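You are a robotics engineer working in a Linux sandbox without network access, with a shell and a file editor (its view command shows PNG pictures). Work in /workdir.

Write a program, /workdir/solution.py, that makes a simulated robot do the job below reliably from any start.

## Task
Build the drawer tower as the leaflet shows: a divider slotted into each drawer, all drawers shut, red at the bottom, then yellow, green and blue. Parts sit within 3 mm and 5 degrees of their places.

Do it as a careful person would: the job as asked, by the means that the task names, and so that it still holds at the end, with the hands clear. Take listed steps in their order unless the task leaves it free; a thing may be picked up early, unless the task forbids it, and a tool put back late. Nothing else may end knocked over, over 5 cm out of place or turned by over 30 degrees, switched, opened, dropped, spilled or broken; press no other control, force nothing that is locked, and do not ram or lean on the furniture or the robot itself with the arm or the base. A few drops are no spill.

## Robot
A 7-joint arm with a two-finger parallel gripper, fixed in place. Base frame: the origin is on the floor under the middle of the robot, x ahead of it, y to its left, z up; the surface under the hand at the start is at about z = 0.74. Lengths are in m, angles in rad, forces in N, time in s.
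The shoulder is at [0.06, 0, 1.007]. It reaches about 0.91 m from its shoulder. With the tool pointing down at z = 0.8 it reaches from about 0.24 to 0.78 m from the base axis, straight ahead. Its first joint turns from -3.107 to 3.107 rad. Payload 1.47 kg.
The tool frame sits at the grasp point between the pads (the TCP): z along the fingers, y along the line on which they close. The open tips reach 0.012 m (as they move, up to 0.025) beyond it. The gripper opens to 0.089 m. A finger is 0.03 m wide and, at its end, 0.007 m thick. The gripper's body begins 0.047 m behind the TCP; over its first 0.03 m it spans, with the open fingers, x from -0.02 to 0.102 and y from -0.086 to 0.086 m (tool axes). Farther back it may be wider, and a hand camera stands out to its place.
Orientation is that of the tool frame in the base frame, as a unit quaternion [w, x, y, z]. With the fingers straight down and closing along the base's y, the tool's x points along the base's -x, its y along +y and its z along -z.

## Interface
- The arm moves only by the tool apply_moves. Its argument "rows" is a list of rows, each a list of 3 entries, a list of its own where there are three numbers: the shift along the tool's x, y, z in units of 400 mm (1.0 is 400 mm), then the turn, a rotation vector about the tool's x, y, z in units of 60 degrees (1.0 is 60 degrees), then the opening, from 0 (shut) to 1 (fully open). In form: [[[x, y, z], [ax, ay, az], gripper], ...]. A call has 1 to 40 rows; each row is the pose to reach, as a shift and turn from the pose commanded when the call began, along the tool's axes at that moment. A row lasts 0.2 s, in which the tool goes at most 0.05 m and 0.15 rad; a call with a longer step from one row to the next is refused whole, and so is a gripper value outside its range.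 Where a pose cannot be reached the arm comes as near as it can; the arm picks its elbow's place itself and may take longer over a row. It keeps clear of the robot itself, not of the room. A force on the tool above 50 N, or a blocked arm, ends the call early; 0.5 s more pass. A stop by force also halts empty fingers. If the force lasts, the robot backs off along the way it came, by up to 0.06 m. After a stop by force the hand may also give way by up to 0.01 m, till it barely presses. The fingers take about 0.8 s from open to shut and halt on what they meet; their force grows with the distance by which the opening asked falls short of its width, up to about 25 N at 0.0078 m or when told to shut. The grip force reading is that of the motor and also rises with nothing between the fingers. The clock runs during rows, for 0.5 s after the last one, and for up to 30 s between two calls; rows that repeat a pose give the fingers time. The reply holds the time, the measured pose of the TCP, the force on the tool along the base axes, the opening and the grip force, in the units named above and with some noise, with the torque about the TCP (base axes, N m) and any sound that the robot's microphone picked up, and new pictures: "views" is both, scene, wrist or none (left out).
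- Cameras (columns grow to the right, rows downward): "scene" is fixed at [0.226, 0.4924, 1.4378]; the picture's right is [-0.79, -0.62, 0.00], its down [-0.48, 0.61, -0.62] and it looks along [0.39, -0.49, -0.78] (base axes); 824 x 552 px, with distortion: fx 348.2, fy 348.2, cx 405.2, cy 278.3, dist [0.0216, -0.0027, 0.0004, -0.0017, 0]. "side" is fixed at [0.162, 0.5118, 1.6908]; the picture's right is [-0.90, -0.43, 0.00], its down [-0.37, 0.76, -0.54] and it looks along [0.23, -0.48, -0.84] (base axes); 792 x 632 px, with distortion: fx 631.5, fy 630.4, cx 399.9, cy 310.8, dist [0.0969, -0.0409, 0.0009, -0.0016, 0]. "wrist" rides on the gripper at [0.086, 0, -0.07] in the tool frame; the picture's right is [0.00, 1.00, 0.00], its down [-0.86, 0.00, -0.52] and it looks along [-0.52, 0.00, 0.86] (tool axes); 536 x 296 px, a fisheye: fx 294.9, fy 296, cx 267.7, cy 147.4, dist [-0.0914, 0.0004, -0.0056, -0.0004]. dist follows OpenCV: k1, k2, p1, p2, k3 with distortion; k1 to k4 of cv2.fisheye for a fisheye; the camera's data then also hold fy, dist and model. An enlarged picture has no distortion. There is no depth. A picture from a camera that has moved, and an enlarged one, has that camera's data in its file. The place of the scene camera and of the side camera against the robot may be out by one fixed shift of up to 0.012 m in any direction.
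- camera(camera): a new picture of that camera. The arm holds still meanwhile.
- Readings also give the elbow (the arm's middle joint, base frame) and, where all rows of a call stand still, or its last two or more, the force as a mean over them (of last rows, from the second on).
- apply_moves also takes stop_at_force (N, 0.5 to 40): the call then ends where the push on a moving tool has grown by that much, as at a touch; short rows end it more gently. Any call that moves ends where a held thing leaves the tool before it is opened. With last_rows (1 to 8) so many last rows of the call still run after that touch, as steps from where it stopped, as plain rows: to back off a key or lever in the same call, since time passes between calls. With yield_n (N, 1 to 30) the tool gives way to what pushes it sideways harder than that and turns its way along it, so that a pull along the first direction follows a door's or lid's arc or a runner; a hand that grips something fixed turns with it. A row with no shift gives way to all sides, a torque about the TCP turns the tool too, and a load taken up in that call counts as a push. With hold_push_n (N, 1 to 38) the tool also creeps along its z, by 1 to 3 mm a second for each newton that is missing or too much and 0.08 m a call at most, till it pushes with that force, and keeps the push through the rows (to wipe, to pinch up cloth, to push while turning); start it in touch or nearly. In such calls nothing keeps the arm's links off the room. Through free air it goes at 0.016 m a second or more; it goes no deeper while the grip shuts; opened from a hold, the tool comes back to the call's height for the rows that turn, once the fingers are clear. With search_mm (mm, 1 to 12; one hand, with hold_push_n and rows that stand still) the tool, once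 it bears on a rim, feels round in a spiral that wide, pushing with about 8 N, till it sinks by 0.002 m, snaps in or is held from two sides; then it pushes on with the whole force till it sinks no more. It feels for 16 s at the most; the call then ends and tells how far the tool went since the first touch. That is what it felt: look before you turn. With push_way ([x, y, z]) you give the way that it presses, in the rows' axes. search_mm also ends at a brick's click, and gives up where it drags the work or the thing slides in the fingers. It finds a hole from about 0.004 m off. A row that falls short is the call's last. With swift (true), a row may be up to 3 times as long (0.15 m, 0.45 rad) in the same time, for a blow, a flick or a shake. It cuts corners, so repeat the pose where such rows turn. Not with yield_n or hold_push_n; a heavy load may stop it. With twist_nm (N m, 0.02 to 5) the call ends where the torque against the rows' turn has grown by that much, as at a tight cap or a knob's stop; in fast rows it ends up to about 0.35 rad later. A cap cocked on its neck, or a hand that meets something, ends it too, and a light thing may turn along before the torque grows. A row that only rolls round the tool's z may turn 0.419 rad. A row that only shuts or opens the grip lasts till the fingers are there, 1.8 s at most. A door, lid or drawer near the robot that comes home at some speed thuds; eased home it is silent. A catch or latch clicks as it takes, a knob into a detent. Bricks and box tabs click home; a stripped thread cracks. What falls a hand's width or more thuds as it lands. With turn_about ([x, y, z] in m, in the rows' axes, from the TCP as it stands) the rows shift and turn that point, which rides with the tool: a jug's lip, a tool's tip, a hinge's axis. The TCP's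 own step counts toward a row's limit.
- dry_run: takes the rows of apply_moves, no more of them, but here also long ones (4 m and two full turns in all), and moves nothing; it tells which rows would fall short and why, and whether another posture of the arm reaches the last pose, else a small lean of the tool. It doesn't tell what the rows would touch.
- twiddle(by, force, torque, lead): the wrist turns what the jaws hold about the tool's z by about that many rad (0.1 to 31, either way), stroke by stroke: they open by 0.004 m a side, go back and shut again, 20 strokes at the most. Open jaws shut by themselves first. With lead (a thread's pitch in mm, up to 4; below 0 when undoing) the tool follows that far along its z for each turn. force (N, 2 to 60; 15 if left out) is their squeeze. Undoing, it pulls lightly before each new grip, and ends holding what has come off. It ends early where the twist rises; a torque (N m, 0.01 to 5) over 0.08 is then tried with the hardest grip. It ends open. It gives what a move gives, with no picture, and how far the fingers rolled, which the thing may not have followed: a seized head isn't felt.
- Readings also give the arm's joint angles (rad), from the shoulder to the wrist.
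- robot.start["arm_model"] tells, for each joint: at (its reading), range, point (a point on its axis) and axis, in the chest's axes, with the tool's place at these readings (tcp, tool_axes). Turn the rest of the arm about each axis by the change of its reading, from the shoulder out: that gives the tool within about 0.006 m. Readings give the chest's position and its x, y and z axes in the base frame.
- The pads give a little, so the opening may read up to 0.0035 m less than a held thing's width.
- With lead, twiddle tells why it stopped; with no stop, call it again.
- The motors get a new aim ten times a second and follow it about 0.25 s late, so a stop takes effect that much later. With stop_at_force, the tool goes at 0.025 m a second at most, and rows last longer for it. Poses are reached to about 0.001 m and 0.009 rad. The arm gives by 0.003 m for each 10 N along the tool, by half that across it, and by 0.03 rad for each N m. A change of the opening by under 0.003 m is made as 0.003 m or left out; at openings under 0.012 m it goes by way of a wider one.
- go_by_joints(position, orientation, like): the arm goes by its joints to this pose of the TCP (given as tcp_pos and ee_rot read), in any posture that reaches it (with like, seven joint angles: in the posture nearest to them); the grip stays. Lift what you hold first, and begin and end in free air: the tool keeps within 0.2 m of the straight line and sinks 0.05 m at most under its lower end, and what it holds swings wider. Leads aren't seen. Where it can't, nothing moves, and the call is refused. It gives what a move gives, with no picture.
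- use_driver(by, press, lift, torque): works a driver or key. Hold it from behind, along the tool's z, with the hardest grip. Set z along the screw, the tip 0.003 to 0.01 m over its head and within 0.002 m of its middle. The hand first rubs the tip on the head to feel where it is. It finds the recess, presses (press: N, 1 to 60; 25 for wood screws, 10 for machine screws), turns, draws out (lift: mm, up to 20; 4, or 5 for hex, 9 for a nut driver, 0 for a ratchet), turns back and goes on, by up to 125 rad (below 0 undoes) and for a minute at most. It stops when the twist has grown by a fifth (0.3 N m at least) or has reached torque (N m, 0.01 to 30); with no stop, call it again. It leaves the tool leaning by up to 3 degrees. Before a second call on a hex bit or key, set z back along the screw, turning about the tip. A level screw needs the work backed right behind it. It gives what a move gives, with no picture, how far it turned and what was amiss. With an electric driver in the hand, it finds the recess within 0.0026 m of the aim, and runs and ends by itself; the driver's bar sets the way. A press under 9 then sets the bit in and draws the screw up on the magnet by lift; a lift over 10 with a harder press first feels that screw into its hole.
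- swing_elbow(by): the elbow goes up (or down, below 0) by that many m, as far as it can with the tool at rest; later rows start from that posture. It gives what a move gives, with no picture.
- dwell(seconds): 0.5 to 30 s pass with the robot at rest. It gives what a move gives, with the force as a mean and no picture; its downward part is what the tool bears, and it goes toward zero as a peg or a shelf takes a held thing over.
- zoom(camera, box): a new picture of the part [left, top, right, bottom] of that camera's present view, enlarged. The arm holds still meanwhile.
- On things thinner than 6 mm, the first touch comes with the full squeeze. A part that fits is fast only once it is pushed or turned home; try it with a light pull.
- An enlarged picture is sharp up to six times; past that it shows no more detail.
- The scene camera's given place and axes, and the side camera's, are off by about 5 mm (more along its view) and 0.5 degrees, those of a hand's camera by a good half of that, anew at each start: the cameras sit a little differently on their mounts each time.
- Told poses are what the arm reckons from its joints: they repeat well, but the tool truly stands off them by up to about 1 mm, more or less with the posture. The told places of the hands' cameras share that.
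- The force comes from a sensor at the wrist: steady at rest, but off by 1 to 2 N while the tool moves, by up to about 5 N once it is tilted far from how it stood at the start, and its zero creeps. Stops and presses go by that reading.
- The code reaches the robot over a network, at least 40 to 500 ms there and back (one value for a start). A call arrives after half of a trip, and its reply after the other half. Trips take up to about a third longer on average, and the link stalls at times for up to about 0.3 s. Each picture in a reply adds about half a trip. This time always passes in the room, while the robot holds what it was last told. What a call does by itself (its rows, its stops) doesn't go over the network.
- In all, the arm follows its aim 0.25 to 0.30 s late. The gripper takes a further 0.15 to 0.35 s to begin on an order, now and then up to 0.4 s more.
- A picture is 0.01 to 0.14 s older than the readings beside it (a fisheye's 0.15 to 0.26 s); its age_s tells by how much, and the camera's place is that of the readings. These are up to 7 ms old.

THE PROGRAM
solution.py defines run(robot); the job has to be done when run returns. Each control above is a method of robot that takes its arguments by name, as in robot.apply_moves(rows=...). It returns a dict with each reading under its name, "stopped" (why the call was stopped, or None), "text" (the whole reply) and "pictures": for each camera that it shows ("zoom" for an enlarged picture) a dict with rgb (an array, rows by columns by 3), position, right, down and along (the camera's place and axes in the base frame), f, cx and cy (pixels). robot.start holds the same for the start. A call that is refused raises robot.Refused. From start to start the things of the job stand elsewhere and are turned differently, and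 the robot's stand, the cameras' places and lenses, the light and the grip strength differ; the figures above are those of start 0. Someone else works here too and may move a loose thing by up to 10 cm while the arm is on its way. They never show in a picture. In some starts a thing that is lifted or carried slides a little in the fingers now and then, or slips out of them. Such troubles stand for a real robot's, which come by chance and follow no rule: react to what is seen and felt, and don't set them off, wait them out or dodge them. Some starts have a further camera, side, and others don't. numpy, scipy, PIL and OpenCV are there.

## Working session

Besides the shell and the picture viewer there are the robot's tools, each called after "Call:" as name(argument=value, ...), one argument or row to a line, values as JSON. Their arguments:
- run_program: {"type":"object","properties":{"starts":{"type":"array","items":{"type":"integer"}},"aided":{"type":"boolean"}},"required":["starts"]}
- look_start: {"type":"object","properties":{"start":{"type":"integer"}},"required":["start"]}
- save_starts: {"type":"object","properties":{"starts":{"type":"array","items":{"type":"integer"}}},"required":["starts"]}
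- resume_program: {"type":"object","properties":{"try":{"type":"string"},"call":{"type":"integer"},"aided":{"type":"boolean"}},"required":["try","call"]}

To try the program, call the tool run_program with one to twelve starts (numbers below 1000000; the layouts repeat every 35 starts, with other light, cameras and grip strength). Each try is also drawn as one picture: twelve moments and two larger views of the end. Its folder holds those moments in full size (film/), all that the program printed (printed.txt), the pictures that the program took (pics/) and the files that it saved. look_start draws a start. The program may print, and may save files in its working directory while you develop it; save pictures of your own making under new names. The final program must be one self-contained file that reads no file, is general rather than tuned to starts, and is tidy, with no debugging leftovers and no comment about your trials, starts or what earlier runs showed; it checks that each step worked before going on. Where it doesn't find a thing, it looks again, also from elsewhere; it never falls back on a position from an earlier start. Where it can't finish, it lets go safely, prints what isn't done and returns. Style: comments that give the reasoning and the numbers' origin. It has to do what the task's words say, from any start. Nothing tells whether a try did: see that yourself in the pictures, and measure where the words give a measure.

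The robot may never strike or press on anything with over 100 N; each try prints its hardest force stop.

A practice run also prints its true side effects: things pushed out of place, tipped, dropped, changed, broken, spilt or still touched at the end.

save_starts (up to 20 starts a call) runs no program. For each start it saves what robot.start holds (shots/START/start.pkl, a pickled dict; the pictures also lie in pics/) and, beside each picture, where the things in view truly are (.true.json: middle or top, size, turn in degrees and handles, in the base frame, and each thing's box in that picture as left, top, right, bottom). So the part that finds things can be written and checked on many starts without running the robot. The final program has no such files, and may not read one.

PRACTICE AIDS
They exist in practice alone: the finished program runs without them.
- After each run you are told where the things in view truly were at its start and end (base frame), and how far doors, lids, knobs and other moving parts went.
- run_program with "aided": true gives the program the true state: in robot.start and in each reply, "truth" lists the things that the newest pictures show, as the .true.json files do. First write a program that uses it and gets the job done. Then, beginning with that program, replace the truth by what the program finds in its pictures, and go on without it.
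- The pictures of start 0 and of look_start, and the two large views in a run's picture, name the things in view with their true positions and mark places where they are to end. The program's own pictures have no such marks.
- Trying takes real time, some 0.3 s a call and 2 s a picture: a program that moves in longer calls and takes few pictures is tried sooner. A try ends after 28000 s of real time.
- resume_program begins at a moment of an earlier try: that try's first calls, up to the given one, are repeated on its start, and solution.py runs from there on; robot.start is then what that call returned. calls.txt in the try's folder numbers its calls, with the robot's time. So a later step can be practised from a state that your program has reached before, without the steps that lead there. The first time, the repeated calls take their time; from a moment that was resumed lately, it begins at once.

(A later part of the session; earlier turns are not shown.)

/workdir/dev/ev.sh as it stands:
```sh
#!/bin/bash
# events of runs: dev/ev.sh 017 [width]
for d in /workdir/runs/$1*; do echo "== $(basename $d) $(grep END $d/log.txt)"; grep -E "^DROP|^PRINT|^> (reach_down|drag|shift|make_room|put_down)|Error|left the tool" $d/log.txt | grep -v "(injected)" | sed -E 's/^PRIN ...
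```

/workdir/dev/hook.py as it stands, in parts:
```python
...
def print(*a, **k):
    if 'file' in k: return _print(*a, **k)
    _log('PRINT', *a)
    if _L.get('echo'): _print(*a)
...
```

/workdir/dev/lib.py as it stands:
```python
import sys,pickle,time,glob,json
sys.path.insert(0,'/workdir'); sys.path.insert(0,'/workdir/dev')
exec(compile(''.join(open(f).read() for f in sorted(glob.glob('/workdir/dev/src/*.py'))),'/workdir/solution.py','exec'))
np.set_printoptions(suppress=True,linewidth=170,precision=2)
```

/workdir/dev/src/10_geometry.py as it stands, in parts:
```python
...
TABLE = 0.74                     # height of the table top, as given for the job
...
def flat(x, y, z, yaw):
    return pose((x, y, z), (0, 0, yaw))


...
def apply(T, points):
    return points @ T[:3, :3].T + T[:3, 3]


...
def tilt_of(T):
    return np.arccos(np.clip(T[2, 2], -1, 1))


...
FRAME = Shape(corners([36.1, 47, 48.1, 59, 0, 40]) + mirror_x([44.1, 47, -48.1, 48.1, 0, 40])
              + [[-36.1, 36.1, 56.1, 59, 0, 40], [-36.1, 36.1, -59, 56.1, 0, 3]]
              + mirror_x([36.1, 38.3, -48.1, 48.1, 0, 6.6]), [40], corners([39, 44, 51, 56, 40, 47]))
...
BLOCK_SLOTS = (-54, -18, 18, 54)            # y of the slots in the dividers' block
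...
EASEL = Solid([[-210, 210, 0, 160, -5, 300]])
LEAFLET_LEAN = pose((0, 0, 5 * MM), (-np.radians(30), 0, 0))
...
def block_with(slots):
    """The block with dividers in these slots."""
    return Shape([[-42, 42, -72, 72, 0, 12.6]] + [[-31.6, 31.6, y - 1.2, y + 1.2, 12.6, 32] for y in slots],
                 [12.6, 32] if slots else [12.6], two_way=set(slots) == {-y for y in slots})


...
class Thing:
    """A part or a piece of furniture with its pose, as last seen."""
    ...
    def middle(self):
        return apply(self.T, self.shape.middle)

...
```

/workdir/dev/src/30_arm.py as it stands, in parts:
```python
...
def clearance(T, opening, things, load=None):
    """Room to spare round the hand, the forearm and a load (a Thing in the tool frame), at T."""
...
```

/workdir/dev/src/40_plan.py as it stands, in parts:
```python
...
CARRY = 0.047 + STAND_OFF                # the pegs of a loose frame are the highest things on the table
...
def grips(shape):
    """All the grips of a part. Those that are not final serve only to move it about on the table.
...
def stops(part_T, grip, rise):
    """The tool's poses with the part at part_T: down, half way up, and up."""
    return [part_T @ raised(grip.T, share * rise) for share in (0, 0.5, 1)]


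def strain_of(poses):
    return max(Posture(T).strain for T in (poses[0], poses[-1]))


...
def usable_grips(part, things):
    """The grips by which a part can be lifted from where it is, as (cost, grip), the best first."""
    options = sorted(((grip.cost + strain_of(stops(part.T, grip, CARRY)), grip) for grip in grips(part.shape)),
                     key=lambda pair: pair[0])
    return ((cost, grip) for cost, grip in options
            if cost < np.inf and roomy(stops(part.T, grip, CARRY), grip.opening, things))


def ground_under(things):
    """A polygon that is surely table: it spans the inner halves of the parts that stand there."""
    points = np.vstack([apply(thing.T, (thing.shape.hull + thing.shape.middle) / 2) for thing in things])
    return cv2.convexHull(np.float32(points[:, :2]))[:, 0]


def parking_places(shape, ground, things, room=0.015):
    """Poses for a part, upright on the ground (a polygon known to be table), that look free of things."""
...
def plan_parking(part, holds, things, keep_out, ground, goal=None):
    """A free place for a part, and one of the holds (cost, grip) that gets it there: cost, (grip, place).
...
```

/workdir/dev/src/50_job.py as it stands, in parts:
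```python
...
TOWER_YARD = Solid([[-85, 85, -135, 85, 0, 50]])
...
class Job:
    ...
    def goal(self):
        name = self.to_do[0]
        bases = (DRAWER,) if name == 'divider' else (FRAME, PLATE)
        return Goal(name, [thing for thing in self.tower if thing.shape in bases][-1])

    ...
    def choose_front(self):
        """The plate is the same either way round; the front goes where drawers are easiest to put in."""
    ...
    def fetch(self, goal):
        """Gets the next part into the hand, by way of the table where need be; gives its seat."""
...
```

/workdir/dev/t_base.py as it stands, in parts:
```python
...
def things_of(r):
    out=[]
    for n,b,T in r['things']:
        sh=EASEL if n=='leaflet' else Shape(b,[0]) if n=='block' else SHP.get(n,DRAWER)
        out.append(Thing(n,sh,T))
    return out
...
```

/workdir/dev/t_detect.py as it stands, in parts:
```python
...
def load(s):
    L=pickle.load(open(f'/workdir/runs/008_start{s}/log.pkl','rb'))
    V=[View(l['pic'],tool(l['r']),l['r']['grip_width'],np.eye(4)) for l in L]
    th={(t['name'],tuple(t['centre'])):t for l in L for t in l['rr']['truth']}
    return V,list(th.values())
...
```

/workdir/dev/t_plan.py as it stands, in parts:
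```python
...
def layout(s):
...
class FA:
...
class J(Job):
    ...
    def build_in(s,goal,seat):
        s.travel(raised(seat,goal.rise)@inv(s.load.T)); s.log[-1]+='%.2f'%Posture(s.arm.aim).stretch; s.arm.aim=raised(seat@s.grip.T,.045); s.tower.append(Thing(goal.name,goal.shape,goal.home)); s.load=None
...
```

Call:
run_program(
  starts=[1,5,11,14],
  aided=true,
)

```text
start 1: the program ran to its end; ended at 2425 s after 1045 calls; force stops 0; side effects: none; picture: runs/024_start1/film.png
truly, at the start (base frame, m): weighted foot plate middle [0.451, 0.024, 0.749], turned -36.0 degrees; tier frame middle [0.349, 0.185, 0.763], turned -78.0 degrees; red stacking drawer middle [0.544, -0.239, 0.757], turned -89.0 degrees; black divider middle [0.36, -0.384, 0.758], turned -81.0 degrees; tier frame middle [0.528, 0.17, 0.763], turned -95.0 degrees; yellow stacking drawer middle [0.356, -0.124, 0.757], turned -93.0 degrees; black divider middle [0.396, -0.379, 0.758], turned -81.0 degrees; tier frame middle [0.363, 0.361, 0.763], turned 42.0 degrees; green stacking drawer middle [0.549, -0.126, 0.757], turned -90.0 degrees; black divider middle [0.431, -0.373, 0.758], turned -81.0 degrees; tier frame middle [0.546, 0.357, 0.763], turned -7.0 degrees; blue stacking drawer middle [0.36, -0.244, 0.757], turned -91.0 degrees; black divider middle [0.467, -0.367, 0.758], turned -81.0 degrees; tower top cover middle [0.708, -0.265, 0.754], turned -177.0 degrees; drawer tower leaflet middle [0.766, 0.139, 0.873], turned -90.0 degrees; divider block middle [0.414, -0.376, 0.746], turned -81.0 degrees
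truly, at the end (base frame, m): weighted foot plate middle [0.451, 0.024, 0.749], turned -36.0 degrees; tier frame middle [0.451, 0.024, 0.815], turned 144.0 degrees; red stacking drawer middle [0.459, 0.034, 0.772], turned 144.0 degrees; black divider middle [0.451, 0.024, 0.892], turned -35.0 degrees; tier frame middle [0.451, 0.024, 0.775], turned 144.0 degrees; yellow stacking drawer middle [0.459, 0.034, 0.812], turned 145.0 degrees; black divider middle [0.451, 0.024, 0.852], turned -35.0 degrees; tier frame middle [0.451, 0.024, 0.895], turned 145.0 degrees; green stacking drawer middle [0.459, 0.035, 0.852], turned 145.0 degrees; black divider middle [0.451, 0.024, 0.812], turned -35.0 degrees; tier frame middle [0.451, 0.024, 0.855], turned 145.0 degrees; blue stacking drawer middle [0.458, 0.035, 0.892], turned 145.0 degrees; black divider middle [0.451, 0.023, 0.772], turned -36.0 degrees; tower top cover middle [0.451, 0.024, 0.926], turned 145.0 degrees

start 5: the program ran to its end; ended at 1284 s after 493 calls; force stops 0; side effects: none; picture: runs/024_start5/film.png
truly, at the start (base frame, m): weighted foot plate middle [0.65, 0.018, 0.749], turned 111.0 degrees; tier frame middle [0.494, 0.025, 0.763], turned -164.0 degrees; red stacking drawer middle [0.818, -0.26, 0.757], turned -135.0 degrees; black divider middle [0.441, -0.357, 0.758], turned -103.0 degrees; tier frame middle [0.666, 0.178, 0.763], turned -146.0 degrees; yellow stacking drawer middle [0.464, -0.112, 0.757], turned -87.0 degrees; black divider middle [0.477, -0.365, 0.758], turned -103.0 degrees; tier frame middle [0.491, 0.303, 0.763], turned 45.0 degrees; green stacking drawer middle [0.645, -0.139, 0.757], turned -89.0 degrees; black divider middle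 [0.512, -0.373, 0.758], turned -103.0 degrees; tier frame middle [0.642, 0.351, 0.763], turned -1.0 degrees; blue stacking drawer middle [0.443, -0.234, 0.757], turned -96.0 degrees; black divider middle [0.547, -0.382, 0.758], turned -103.0 degrees; tower top cover middle [0.678, -0.439, 0.754], turned 58.0 degrees; divider block middle [0.494, -0.369, 0.746], turned -103.0 degrees
truly, at the end (base frame, m): weighted foot plate middle [0.65, 0.018, 0.749], turned 111.0 degrees; tier frame middle [0.65, 0.018, 0.775], turned -69.0 degrees; red stacking drawer middle [0.763, -0.11, 0.78], turned -43.0 degrees; black divider middle [0.441, -0.357, 0.758], turned -103.0 degrees; tier frame middle [0.666, 0.178, 0.763], turned -146.0 degrees; yellow stacking drawer middle [0.464, -0.112, 0.757], turned -87.0 degrees; black divider middle [0.477, -0.365, 0.758], turned -103.0 degrees; tier frame middle [0.491, 0.303, 0.763], turned 45.0 degrees; green stacking drawer middle [0.644, -0.139, 0.757], turned -89.0 degrees; black divider middle [0.512, -0.373, 0.758], turned -103.0 degrees; tier frame middle [0.642, 0.351, 0.763], turned -1.0 degrees; blue stacking drawer middle [0.443, -0.234, 0.757], turned -96.0 degrees; black divider middle [0.547, -0.382, 0.758], turned -103.0 degrees; tower top cover middle [0.678, -0.439, 0.754], turned 58.0 degrees

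start 11: the program ran to its end; ended at 2490 s after 1031 calls; force stops 0; side effects: none; picture: runs/024_start11/film.png
truly, at the start (base frame, m): weighted foot plate middle [0.415, -0.06, 0.749], turned -148.0 degrees; tier frame middle [0.383, 0.118, 0.763], turned 19.0 degrees; red stacking drawer middle [0.613, -0.346, 0.757], turned -85.0 degrees; black divider middle [0.455, -0.524, 0.758], turned -77.0 degrees; tier frame middle [0.576, 0.115, 0.763], turned -133.0 degrees; yellow stacking drawer middle [0.461, -0.212, 0.757], turned -83.0 degrees; black divider middle [0.49, -0.515, 0.758], turned -77.0 degrees; tier frame middle [0.587, 0.308, 0.763], turned 32.0 degrees; green stacking drawer middle [0.631, -0.182, 0.757], turned -178.0 degrees; black divider middle [0.525, -0.507, 0.758], turned -77.0 degrees; tier frame middle [0.581, -0.04, 0.763], turned -88.0 degrees; blue stacking drawer middle [0.446, -0.366, 0.757], turned -60.0 degrees; black divider middle [0.56, -0.499, 0.758], turned -77.0 degrees; tower top cover middle [0.709, -0.463, 0.754], turned -91.0 degrees
truly, at the end (base frame, m): weighted foot plate middle [0.415, -0.057, 0.749], turned -146.0 degrees; tier frame middle [0.415, -0.056, 0.815], turned 34.0 degrees; red stacking drawer middle [0.422, -0.068, 0.772], turned 34.0 degrees; black divider middle [0.414, -0.057, 0.772], turned 34.0 degrees; tier frame middle [0.415, -0.056, 0.855], turned 34.0 degrees; yellow stacking drawer middle [0.422, -0.068, 0.812], turned 34.0 degrees; black divider middle [0.414, -0.057, 0.852], turned 34.0 degrees; tier frame middle [0.414, -0.056, 0.895], turned 34.0 degrees; green stacking drawer middle [0.421, -0.068, 0.852], turned 34.0 degrees; black divider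 middle [0.415, -0.057, 0.812], turned 34.0 degrees; tier frame middle [0.415, -0.057, 0.775], turned 34.0 degrees; blue stacking drawer middle [0.422, -0.068, 0.892], turned 34.0 degrees; black divider middle [0.414, -0.057, 0.892], turned 34.0 degrees; tower top cover middle [0.414, -0.056, 0.926], turned 34.0 degrees

start 14: the program ran to its end; ended at 809 s after 267 calls; force stops 0; side effects: none; picture: runs/024_start14/film.png
truly, at the start (base frame, m): weighted foot plate middle [0.687, 0.055, 0.749], turned -104.0 degrees; tier frame middle [0.521, 0.031, 0.763], turned -75.0 degrees; red stacking drawer middle [0.684, -0.255, 0.757], turned -99.0 degrees; black divider middle [0.437, -0.354, 0.758], turned -89.0 degrees; tier frame middle [0.672, 0.236, 0.763], turned -144.0 degrees; yellow stacking drawer middle [0.493, -0.103, 0.757], turned -84.0 degrees; black divider middle [0.473, -0.354, 0.758], turned -89.0 degrees; tier frame middle [0.509, 0.35, 0.763], turned -79.0 degrees; green stacking drawer middle [0.664, -0.112, 0.757], turned -82.0 degrees; black divider middle [0.509, -0.354, 0.758], turned -89.0 degrees; tier frame middle [0.506, 0.197, 0.763], turned 0.0 degrees; blue stacking drawer middle [0.514, -0.231, 0.757], turned -94.0 degrees; black divider middle [0.545, -0.353, 0.758], turned -89.0 degrees; tower top cover middle [0.757, -0.387, 0.754], turned 76.0 degrees; divider block middle [0.491, -0.354, 0.746], turned -89.0 degrees
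truly, at the end (base frame, m): weighted foot plate middle [0.687, 0.055, 0.749], turned -104.0 degrees; tier frame middle [0.688, 0.06, 0.782], turned -106.0 degrees; red stacking drawer middle [0.684, -0.255, 0.757], turned -99.0 degrees; black divider middle [0.437, -0.354, 0.758], turned -89.0 degrees; tier frame middle [0.672, 0.236, 0.763], turned -144.0 degrees; yellow stacking drawer middle [0.493, -0.103, 0.757], turned -84.0 degrees; black divider middle [0.473, -0.354, 0.758], turned -89.0 degrees; tier frame middle [0.509, 0.35, 0.763], turned -79.0 degrees; green stacking drawer middle [0.664, -0.112, 0.757], turned -82.0 degrees; black divider middle [0.509, -0.354, 0.758], turned -89.0 degrees; tier frame middle [0.506, 0.197, 0.763], turned 0.0 degrees; blue stacking drawer middle [0.514, -0.231, 0.757], turned -94.0 degrees; black divider middle [0.545, -0.353, 0.758], turned -89.0 degrees; tower top cover middle [0.757, -0.387, 0.754], turned 76.0 degrees
truly, parts that move: door lever turns from 0 (shut) to 40 (open) degrees: -0 at the start, -0 to -0 on the way, -0 at the end
```

```bash
cd /workdir; dev/ev.sh 024 90
```

```text
== 024_start1 END 14 clock 2425.1 cpu 442

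DROP frame in travel at [523.4  98.1 832.3];found frame w 0.49 tilt 0.20 [505. 105. 774.];off 1;[shift];
DROP red drawer in travel at [ 487.8 -218.   849.5];found red drawer w 0.44 tilt 0.00 [ 515. -235.  757.];off 1;found red drawer w -0.18 tilt 2.96 [ 540. -269.  766.];off 44;found red drawer w 0.35 tilt 0.00 [ 516. -235.  757.];off 1;found red drawer w 0.38 tilt 0.00 [ 516. -234.  757.];off 1;found red drawer w 0.28 tilt 0.01 [ 515. -234.  757.];off 0;
DROP frame in travel at [362.3 211.7 859.1];found frame w 0.50 tilt 0.01 [348. 173. 764.];off 1;Setback: the frame does not sit in its place.;found frame w 0.46 tilt 0.00 [452.  24. 815.];off 0;
DROP yellow drawer in travel at [505.3  96.3 893.6];found yellow drawer w 0.43 tilt 0.00 [469.  49. 812.];off 0;found yellow drawer w -0.10 tilt 3.13 [459.  33. 810.];off 19;found yellow drawer w -0.47 tilt 1.06 [272. -44. 808.];off 218;found yellow drawer w -0.01 tilt 0.01 [457.  32. 814.];off 22;found yellow drawer w 0.08 tilt 0.04 [445.  21. 811.];off 37;[shift];
DROP frame in travel at [524.5 269.1 858.6];found frame w 0.47 tilt 0.00 [520. 278. 763.];off 1;
DROP green drawer in travel at [ 482.1 -124.6  848.9];found green drawer w 0.44 tilt 0.00 [ 487. -171.  757.];off 1;found green drawer w 0.34 tilt 0.00 [ 487. -171.  757.];off 1;found green drawer w 0.37 tilt 0.00 [ 488. -171.  757.];off 1;found green drawer w 0.26 tilt 0.01 [ 487. -170.  757.];off 1;found green drawer w 0.34 tilt 0.00 [ 487. -171.  757.];off 1;
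DROP frame in travel at [407.5 367.5 859. ];found frame w 0.46 tilt 0.01 [394. 366. 763.];off 1;
DROP blue drawer in travel at [ 311.3 -234.1  848.7];found blue drawer w 0.37 tilt 0.00 [ 347. -250.  757.];off 1;found blue drawer w 0.26 tilt 0.00 [ 347. -251.  757.];off 1;found blue drawer w 0.28 tilt 0.00 [ 348. -250.  757.];off 2;found blue drawer w 0.24 tilt 0.01 [ 348. -250.  757.];off 2;found blue drawer w 0.24 tilt 0.00 [ 347. -250.  757.];off 1;
DROP cover in travel at [453.6  28.6 988.5];found cover w 0.45 tilt 0.00 [451.  23. 926.];off 1;found cover w 0.13 tilt 0.03 [452.  23. 927.];off 2;The tower is built.;
== 024_start11 END 14 clock 2489.7 cpu 414

DROP frame in travel at [452.5 -36.5 831.9];found frame w 0.59 tilt 0.08 [422. -55. 780.];off 1;[shift];
DROP red drawer in travel at [ 475.5 -157.1  853.7];found red drawer w 0.45 tilt 0.41 [ 494. -158.  785.];off 2;found red drawer w -0.03 tilt 1.77 [ 513. -143.  797.];off 26;found red drawer w -0.16 tilt 1.61 [315.  37. 808.];off 265;found red drawer w 0.30 tilt 0.41 [ 494. -158.  786.];off 1;found red drawer w 0.50 tilt 0.41 [ 494. -158.  785.];off 2;[shift];
DROP frame in lower at [453.9 -32.2 851. ];
DROP yellow drawer in travel at [ 448.4 -156.8  893.9];found yellow drawer w 0.37 tilt 3.13 [ 483. -219.  756.];off 2;found yellow drawer w -0.46 tilt 1.16 [462. -43. 794.];off 179;found yellow drawer w -0.36 tilt 1.60 [316.   9. 807.];off 285;found yellow drawer w 0.34 tilt 0.01 [ 483. -218.  758.];off 2;found yellow drawer w 0.44 tilt 0.01 [ 483. -218.  757.];off 1;
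DROP frame in travel at [499.8  -7.  858.9];found frame w 0.59 tilt 0.13 [517.   2. 769.];off 1;[shift];
DROP green drawer in travel at [ 604.4 -121.7  848.1];found green drawer w 0.48 tilt 0.00 [630. -90. 757.];off 1;
DROP frame in travel at [452.9 -30.4 950.1];found frame w 0.43 tilt 0.01 [420. -54. 903.];off 1;found frame w 0.11 tilt 3.13 [414. -57. 923.];off 36;found frame w 0.17 tilt 1.76 [269.  68. 798.];off 192;found frame w 0.16 tilt 1.36 [ 290. -161.  789.];off 163;found frame w 0.14 tilt 2.33 [419. -69. 874.];off 23;[shift];Setback: the frame is not where it was.;found frame w 0.52 tilt 0.15 [437. -62. 896.];off 1;[shift];
DROP blue drawer in line at [ 464.9 -130.   974.1];found blue drawer w 0.41 tilt 0.00 [433. -83. 892.];off 0;found blue drawer w 0.08 tilt 3.08 [429. -71. 956.];off 65;[shift];[shift];
DROP cover in park at [ 617.1 -370.9  822.7];Setback: the cover is no longer between the fingers.;found cover w 0.71 tilt 0.00 [ 628. -366.  754.];off 2;The tower is built.;
== 024_start14 END 1 clock 808.6 cpu 219

DROP frame in line at [695.9  99.1 829.8];found frame w 0.58 tilt 0.10 [687.  60. 782.];off 1;[shift];Setback: no way to take the fallen frame.;found frame w 0.57 tilt 0.10 [687.  60. 783.];off 1;[shift];Setback: no way to take the fallen frame.;found frame w 0.58 tilt 0.10 [687.  60. 783.];off 1;[shift];Setback: no way to take the fallen frame.;found frame w 0.58 tilt 0.10 [687.  60. 783.];off 1;[shift];Setback: no way to take the fallen frame.;found frame w 0.55 tilt 0.10 [687.  60. 783.];off 1;[shift];Setback: no way to take the fallen frame.;found frame w 0.60 tilt 0.10 [687.  60. 783.];off 1;[shift];Setback: no way to take the fallen frame.;Not built in: frame, red drawer, divider, frame, yellow drawer, divider, frame, green draw;
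== 024_start5 END 2 clock 1283.5 cpu 301

DROP frame in travel at [632.5  60.8 831.2];found frame w 0.49 tilt 0.10 [646.  27. 780.];off 2;[shift];Setback: the plate is no longer where it was.;[put_down];
NATURAL t=387;Setback: the frame is no longer between the fingers.;found frame w 0.54 tilt 0.00 [649.  18. 776.];off 1;
DROP red drawer in travel at [661.3 -90.1 952.3];found red drawer w 0.43 tilt 1.57 [ 762. -109.  780.];off 1;found red drawer w -0.35 tilt 3.13 [ 480. -101.  756.];off 284;found red drawer w -0.20 tilt 2.34 [ 691. -413.  795.];off 312;found red drawer w -0.47 tilt 3.11 [643.  15. 773.];off 173;[shift];Setback: no way to take the fallen red drawer.;found red drawer w 0.25 tilt 1.57 [ 762. -110.  780.];off 1;found red drawer w -0.18 tilt 3.11 [ 530. -399.  757.];off 372;found red drawer w 0.19 tilt 1.57 [ 759. -109.  780.];off 4;found red drawer w -0.52 tilt 3.12 [652.  20. 772.];off 171;found red drawer w -0.39 tilt 1.11 [507. -52. 806.];off 264;Setback: the fallen red drawer is not to be seen.;found red drawer w 0.38 tilt 1.57 [ 762. -109.  779.];off 1;found red drawer w -0.38 tilt 3.06 [ 704. -447.  761.];off 343;found red drawer w -0.48 tilt 3.08 [643.  16. 771.];off 175;found red drawer w -0.37 tilt 1.76 [ 550. -106.  810.];off 215;[shift];Setback: no way to take the fallen red drawer.;found red drawer w 0.41 tilt 1.57 [ 762. -109.  780.];off 1;found red drawer w -0.39 tilt 3.13 [657.  24. 771.];off 171;found red drawer w -0.33 tilt 1.58 [ 532. -100.  805.];off 232;found red drawer w -0.34 tilt 2.13 [ 679. -404.  814.];off 308;[shift];Setback: no way to take the fallen red drawer.;Not built in: red drawer, divider, frame, yellow drawer, divider, frame, green drawer, div;
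```

```bash
cd /workdir; n=$(grep -n "DROP red" runs/024_start5/log.txt | cut -d: -f1); sed -n "$((n-22)),$((n+2))p" runs/024_start5/log.txt | cut -c1-200; cat dev/t_fall.py; grep -h "found .*drawer" runs/024_start*/log.txt | awk '$6>0.2' | cut -c1-120
```

```text
  t=460 go/travel n=16 z=1.0601 err [ 0.7 -0.1  0.1 -0.1  1.   5.2] F [0.1, 0.5, 0.2] w 0.0888 j3 0.12 j6 1.10 j7 -0.08  
  t=464 go/travel n=16 z=1.0606 err [ 0.9 -0.3  0.6 -4.6 -2.9  2.3] F [-0.2, 0.2, 0.8] w 0.0888 j3 0.07 j6 1.15 j7 0.71  
    fit v[63, 64, 65, 66, 67, 68, 69, 70, 71, 72] find_tower frame m=0.61 seen=4.30 f=335 d [-0.9  0.9  0.   0.   0.  -1.3]
  M [ 0.8  1.5 -5.2 -0.7 -4.6 -2.4] [('leaflet', [921.3, 108.3], -97.3), ('plate', [648.2, 17.7], -69.4), ('frame', [648.2, 17.7], -69.4), ('cover', [676.6, -438.3], 57.8), ('yellow drawer', [463.5, -
> sight red drawer   ('grip', array([ -0. , -85.3,  31.1]), 0.09) cpu 131
  t=477 grip/_gi n=2 z=1.0606 err [ 0.6 -0.2  0.4 -4.6 -2.9  2.3] F [-0.3, 0.1, 0.9] w 0.0127 j3 0.07 j6 1.15 j7 0.71  
  t=484 go/travel n=27 z=0.8528 err [-0.4  0.6 -0.4 -0.7  1.7  6.9] F [-0.1, -0.1, 0.4] w 0.0127 j3 0.31 j6 0.45 j7 -0.43  
    fit v[73] sight frame m=0.44 seen=0.58 f=610 d [-0.6  0.6 -0.   0.   0.   0. ]
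> pick red drawer  ('grip', array([ -0. , -85.3,  31.1]), 0.09) cpu 132
  t=486 grip/_gi n=2 z=0.8529 err [-0.3  0.4 -0.2 -0.7  1.7  6.9] F [-0.2, -0.1, 0.5] w 0.0376 j3 0.31 j6 0.45 j7 -0.43  
  t=489 go/travel n=15 z=0.8369 err [-0.1  1.  -0.3 -2.1 -1.3  1.7] F [-0.1, -0.1, 0.6] w 0.0376 j3 -0.16 j6 0.81 j7 0.58  
    fit v[74] pick drawer m=0.63 seen=0.50 f=733 d [ 0.4  0.2 -0.3  0.   0.  -2. ]
    fit v[74] pick drawer m=0.51 seen=0.41 f=733 d [-0.4  0.3 -0.3  0.   0.  -1.3]
  t=491 go/line n=2 z=0.8370 err [-0.1  0.4  0.1 -2.1 -1.3  3.7] F [-0.4, 0.0, 0.5] w 0.0376 j3 -0.15 j6 0.81 j7 0.58  
  t=495 feel/pick n=17 z=0.7710 err [ 0.4  0.1  0.2 -2.1 -1.3  3.7] F [-0.1, 0.2, 0.7] w 0.0376 j3 -0.15 j6 0.70 j7 0.60  
  t=496 grip/_gi n=2 z=0.7708 err [-0.2  0.6 -0.  -2.1 -1.3  3.7] F [0.0, 0.1, 0.9] w 0.024 j3 -0.16 j6 0.70 j7 0.60  
    fit v[75] measure_load drawer m=0.66 seen=0.42 f=565 d [ 0.5  0.2  0.1 -1.7  0.  -6.5]
    fit v[75] measure_load drawer m=0.66 seen=0.42 f=565 d [ 0.   0.  -0.   0.6  0.  -1. ]
  t=499 go/pick n=9 z=0.8480 err [ 0.4  0.8  0.2  0.5 -0.2  3.8] F [0.2, 0.1, 0.1] w 0.024 j3 -0.16 j6 0.84 j7 0.58  
    fit v[76] measure_load drawer m=0.63 seen=0.42 f=565 d [ 0.7  0.   0.3 -0.3 -0.  -6.5]
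    fit v[76] measure_load drawer m=0.63 seen=0.42 f=565 d [ 0.  -0.   0.   0.1 -0.  -0.9]
> build_in red drawer  cpu 132
DROP red drawer in travel at [661.3 -90.1 952.3]
  t=506 go/travel n=26 z=0.9523 err [ 102.8  -74.8   99.8   -5.8    3.2 -530.7] F [0.2, 0.2, 1.1] w 0.0 j3 0.01 j6 0.73 j7 0.03 stopped: the held thing left the tool (injected) 
PRINT Setback: a move ended early: stopped: the held thing left the tool (injected).
from t_base import *
if __name__=='__main__':
  for arg in sys.argv[1:]:
    run,*ids=arg.split(':'); V=pickle.load(open(glob.glob(f'/workdir/runs/{run}')[0]+'/views.pkl','rb'))
    for r in V:
        s=r.get('search')
        if not s or ids and str(r['id']) not in ids: continue
        views=[mkview(V[i]) for i in s['ids']]; th=things_of(r); sh=SHP.get(s['name'],DRAWER); t0=time.time()
        st=[Strokes(v,th) for v in views]; E=edges_in_space(st,s['spot'])
        print(run,r['id'],[len(x.rays) for x in st],len(E),len(list(corners_among(E))),end=' ',flush=True); find_fallen(views,Thing(s['name'],sh,None),s['spot'],s['guesses'],th)
PRINT found red drawer w 0.44 m 0.59 n 0.63 s 0.74 c 0.22 k 2.0 tilt 0.00 [ 515. -235.  757.]
PRINT found red drawer w 0.35 m 0.55 n 0.58 s 0.45 c 0.18 k 2.0 tilt 0.00 [ 516. -235.  757.]
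PRINT found red drawer w 0.38 m 0.56 n 0.61 s 0.48 c 0.18 k 2.0 tilt 0.00 [ 516. -234.  757.]
PRINT found red drawer w 0.28 m 0.54 n 0.63 s 0.28 c 0.24 k 2.0 tilt 0.01 [ 515. -234.  757.]
PRINT found yellow drawer w 0.43 m 0.65 n 0.64 s 0.67 c 0.26 k 2.0 tilt 0.00 [469.  49. 812.]
PRINT found green drawer w 0.44 m 0.59 n 0.59 s 0.75 c 0.18 k 2.0 tilt 0.00 [ 487. -171.  757.]
PRINT found green drawer w 0.34 m 0.55 n 0.58 s 0.37 c 0.17 k 2.0 tilt 0.00 [ 487. -171.  757.]
PRINT found green drawer w 0.37 m 0.61 n 0.68 s 0.28 c 0.16 k 2.0 tilt 0.00 [ 488. -171.  757.]
PRINT found green drawer w 0.26 m 0.51 n 0.48 s 0.27 c 0.16 k 2.0 tilt 0.01 [ 487. -170.  757.]
PRINT found green drawer w 0.34 m 0.58 n 0.61 s 0.30 c 0.17 k 2.0 tilt 0.00 [ 487. -171.  757.]
PRINT found blue drawer w 0.37 m 0.55 n 0.69 s 0.75 c 0.35 k 2.0 tilt 0.00 [ 347. -250.  757.]
PRINT found blue drawer w 0.26 m 0.57 n 0.65 s 0.19 c 0.23 k 2.0 tilt 0.00 [ 347. -251.  757.]
PRINT found blue drawer w 0.28 m 0.55 n 0.68 s 0.44 c 0.36 k 2.0 tilt 0.00 [ 348. -250.  757.]
PRINT found blue drawer w 0.24 m 0.53 n 0.63 s 0.37 c 0.36 k 2.0 tilt 0.01 [ 348. -250.  757.]
PRINT found blue drawer w 0.24 m 0.55 n 0.67 s 0.29 c 0.34 k 2.0 tilt 0.00 [ 347. -250.  757.]
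PRINT found red drawer w 0.45 m 0.63 n 0.66 s 0.48 c 0.15 k 2.0 tilt 0.41 [ 494. -158.  785.]
PRINT found red drawer w 0.30 m 0.67 n 0.73 s 0.10 c 0.15 k 2.0 tilt 0.41 [ 494. -158.  786.]
PRINT found red drawer w 0.50 m 0.63 n 0.66 s 0.66 c 0.14 k 2.0 tilt 0.41 [ 494. -158.  785.]
PRINT found yellow drawer w 0.37 m 0.65 n 0.73 s 0.23 c 0.18 k 2.0 tilt 3.13 [ 483. -219.  756.]
PRINT found yellow drawer w 0.34 m 0.69 n 0.72 s 0.24 c 0.26 k 2.0 tilt 0.01 [ 483. -218.  758.]
PRINT found yellow drawer w 0.44 m 0.73 n 0.74 s 0.64 c 0.36 k 2.0 tilt 0.01 [ 483. -218.  757.]
PRINT found green drawer w 0.48 m 0.60 n 0.60 s 0.75 c 0.13 k 2.0 tilt 0.00 [630. -90. 757.]
PRINT found blue drawer w 0.41 m 0.71 n 0.62 s 0.67 c 0.31 k 2.0 tilt 0.00 [433. -83. 892.]
PRINT found red drawer w 0.43 m 0.60 n 0.62 s 0.46 c 0.12 k 2.0 tilt 1.57 [ 762. -109.  780.]
PRINT found red drawer w 0.25 m 0.42 n 0.39 s 0.46 c 0.13 k 2.0 tilt 1.57 [ 762. -110.  780.]
PRINT found red drawer w 0.38 m 0.53 n 0.58 s 0.46 c 0.13 k 2.0 tilt 1.57 [ 762. -109.  779.]
PRINT found red drawer w 0.41 m 0.57 n 0.61 s 0.46 c 0.12 k 2.0 tilt 1.57 [ 762. -109.  780.]
```

```bash
cd /workdir/dev; cat t_base.py; cat > t_res.py <<'EOF'
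from t_base import *
V=pickle.load(open('/workdir/runs/024_start14/views.pkl','rb'))
r=V[-1]; th=things_of(r); g=ground_under([t for t in things_of(V[13]) if t.name!='leaflet'])
part=[t for t in th if t.name=='frame' and not t.standing][0]; things=[t for t in th if t is not part]
holds=list(itertools.islice(usable_grips(part,things),5)); print([(round(c,2),h.T[:3,3]*1e3) for c,h in holds])
for h in grips(FRAME):
    s=strain_of(stops(part.T,h,CARRY))
    if s<.3 and h.cost<.1: print(h.T[:3,3]*1e3,round(s,2),[round(clearance(T,h.opening,things)*1e3,1) for T in stops(part.T,h,CARRY)])
plate=[t for t in th if t.name=='plate'][0]
ko=[Thing('',TOWER_YARD,plate.T)]
print(len(list(parking_places(FRAME,g,things+ko))), len(list(parking_places(FRAME,g,things))))
print(plan_parking(part,holds,things,ko,g)[0], plan_parking(part,holds,things,[],g)[0])
EOF
python3 t_res.py
```

```text
from ov import *
import re
SHP={'frame':FRAME,'plate':PLATE,'cover':COVER,'divider':DIVIDER}
def things_of(r):
    out=[]
    for n,b,T in r['things']:
        sh=EASEL if n=='leaflet' else Shape(b,[0]) if n=='block' else SHP.get(n,DRAWER)
        out.append(Thing(n,sh,T))
    return out
if __name__=='__main__':
  for run in sys.argv[1:]:
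    d=glob.glob(f'/workdir/runs/{run}')[0]; V=pickle.load(open(d+'/views.pkl','rb')); L=open(d+'/log.txt').read().split('\n'); out=[]
    for i,l in enumerate(L):
        if l.startswith('> build_in'):
            m=re.search(r'fit v\[(\d+)\] measure_load',L[i+2])
            if not m: continue
            r=V[int(m[1])]; v=mkview(r); th=things_of(r); name=r['load'][0]
            best=max(r['fits'],key=lambda f:f[4]); held=Thing(name,SHP.get(name,DRAWER),best[3])
            p=[t for t in th if t.name=='plate'][0]
            tw=[t for t in th if t.name!='leaflet' and norm(t.T[:2,3]-p.T[:2,3])<.02]
            base=[t for t in tw if t.shape in ((DRAWER,) if name=='divider' else (FRAME,PLATE))][-1]
            bl=[t for t in th if t is not base]+[held]
            f=Fit(base.shape,base.T,[v],on_level(3*MM,.02),bl)
            g=[Fit(base.shape,pose(s)@base.T@flat(0,0,0,.2),[v],on_level(3*MM,.02),bl).match for s in ((.03,.02,0),(-.02,-.03,0))]
            D=inv(base.T)@f.T
            out.append(f"{name[:3]}/{base.name[:3]} m{f.match:.2f} s{f.seen:.2f} {D[0,3]*1e3:.1f},{D[1,3]*1e3:.1f},{yaw_of(D)*1e3:.0f} off{max(g):.2f}")
    print(run,' | '.join(out))
[(np.float64(0.0), array([45.6 ,  0.  , 42.45])), (np.float64(0.02), array([-45.6 ,  -1.99,  42.18])), (np.float64(0.02), array([45.6 , -1.99, 42.18])), (np.float64(0.03), array([-45.6 ,  -1.99,  42.18])), (np.float64(0.09), array([-45.6 ,  -3.82,  41.36]))]
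[-45.6    0.    42.45] 0.16 [np.float64(19.8), 30.0, 30.0]
[-45.6   -1.99  42.18] 0 [np.float64(19.5), 30.0, 30.0]
[-45.6   -3.82  41.36] 0 [np.float64(17.2), 30.0, 30.0]
[-45.6   -1.99  42.18] 0 [np.float64(19.5), 30.0, 30.0]
[-45.6   -0.    42.45] 0.22 [np.float64(19.8), 30.0, 30.0]
[45.6   1.99 42.18] 0.22 [np.float64(23.5), 30.0, 30.0]
[45.6   0.   42.45] 0 [np.float64(25.7), 30.0, 30.0]
[45.6  -1.99 42.18] 0 [np.float64(25.0), 30.0, 30.0]
[45.6  -3.82 41.36] 0 [np.float64(22.7), 30.0, 30.0]
[45.6  -1.99 42.18] 0.12 [np.float64(25.0), 30.0, 30.0]
[45.6  -0.   42.45] 0.18 [np.float64(25.7), 30.0, 30.0]
36 144
inf 0.1721259472241376
```

```bash
cd /workdir/dev; cat > t_high.py <<'EOF'
import sys; ids=sys.argv[1:]; sys.argv=sys.argv[:1]
exec(open('/workdir/dev/t_plan.py').read())
H=[]
def go(s,r):
    j=s.job
    if j.load is not None:
        z=np.array([apply(T@j.load.T,j.load.shape.middle)[2]-j.load.shape.middle[2]-TABLE for T in [s.aim]+r]); ex=z.max()-max(z[0],z[-1]); H.append((j.load.name[:3],ex,len(r),z.mean(),max(tilt_of(T@j.load.T) for T in r)))
    s.aim=r[-1]
FA.go=go
for n in map(int,ids):
    loose,leaf=layout(n); H.clear()
    if leaf is None: leaf=Thing('leaflet',EASEL,flat(max(t.T[0,3] for t in loose if abs(t.T[1,3])<.3)+.12,0.1,TABLE,-np.pi/2)@LEAFLET_LEAN)
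    if not any(t.name=='block' for t in loose): b=[t for t in loose if 'blue' in t.name][0]; loose.append(Thing('block',block_with(BLOCK_SLOTS),flat(b.T[0,3]+.02,b.T[1,3]-.15,TABLE,-1.5)))
    j=J(loose,leaf); j.arm.job=j; j.choose_front()
    while j.to_do: g=j.goal(); j.build_in(g,j.fetch(g))
    print(n,'rows %.0f z %.0f'%(np.mean([h[2] for h in H]),1e3*np.mean([h[3] for h in H])),' '.join(f'{h[0]}+{h[1]*1e3:.0f}' + (f't{h[4]:.1f}' if h[4]>.1 else '') for h in H if h[1]>.005 or h[4]>.1),flush=True)
EOF
cd ..; export OMP_NUM_THREADS=1; (python3 dev/t_high.py 0 1 2 3 4 5 6 7 8 9 > /tmp/p1.txt 2>&1 & python3 dev/t_high.py 10 11 12 13 14 15 16 17 18 19 > /tmp/p2.txt 2>&1; wait); cat /tmp/p1.txt /tmp/p2.txt
```

```text
0 rows 32 z 118 div+30 div+30 div+30 div+30
1 rows 35 z 116 div+30 div+30 div+30 div+30
2 rows 22 z 111 div+30 div+30 div+30
3 rows 21 z 115 div+30 div+30 div+30 div+30
4 rows 23 z 106 div+30 div+30 div+30
5 rows 23 z 122 red+60 div+30 div+30 div+30
6 rows 27 z 112 div+30 div+30 div+30
7 rows 24 z 121 div+30 div+30 div+30
8 rows 26 z 116 red+30 div+30 div+30 div+30
9 rows 23 z 116 div+30 div+30 div+30
10 rows 28 z 114 gre+30 div+30 div+30 div+30 div+30
11 rows 31 z 113 div+30 div+30 div+30
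12 rows 26 z 129 div+30 fra+60 div+30 div+30
13 rows 32 z 111 div+30 div+30 div+30
14 rows 23 z 119 div+30 div+30 div+30
15 rows 23 z 127 div+30 div+30 fra+30 div+30
16 rows 22 z 119 div+30 div+30 div+30
17 rows 21 z 119 div+30 div+30 div+30
18 rows 21 z 112 div+30 div+30 div+30
19 rows 23 z 117 div+30 div+30 div+30
```

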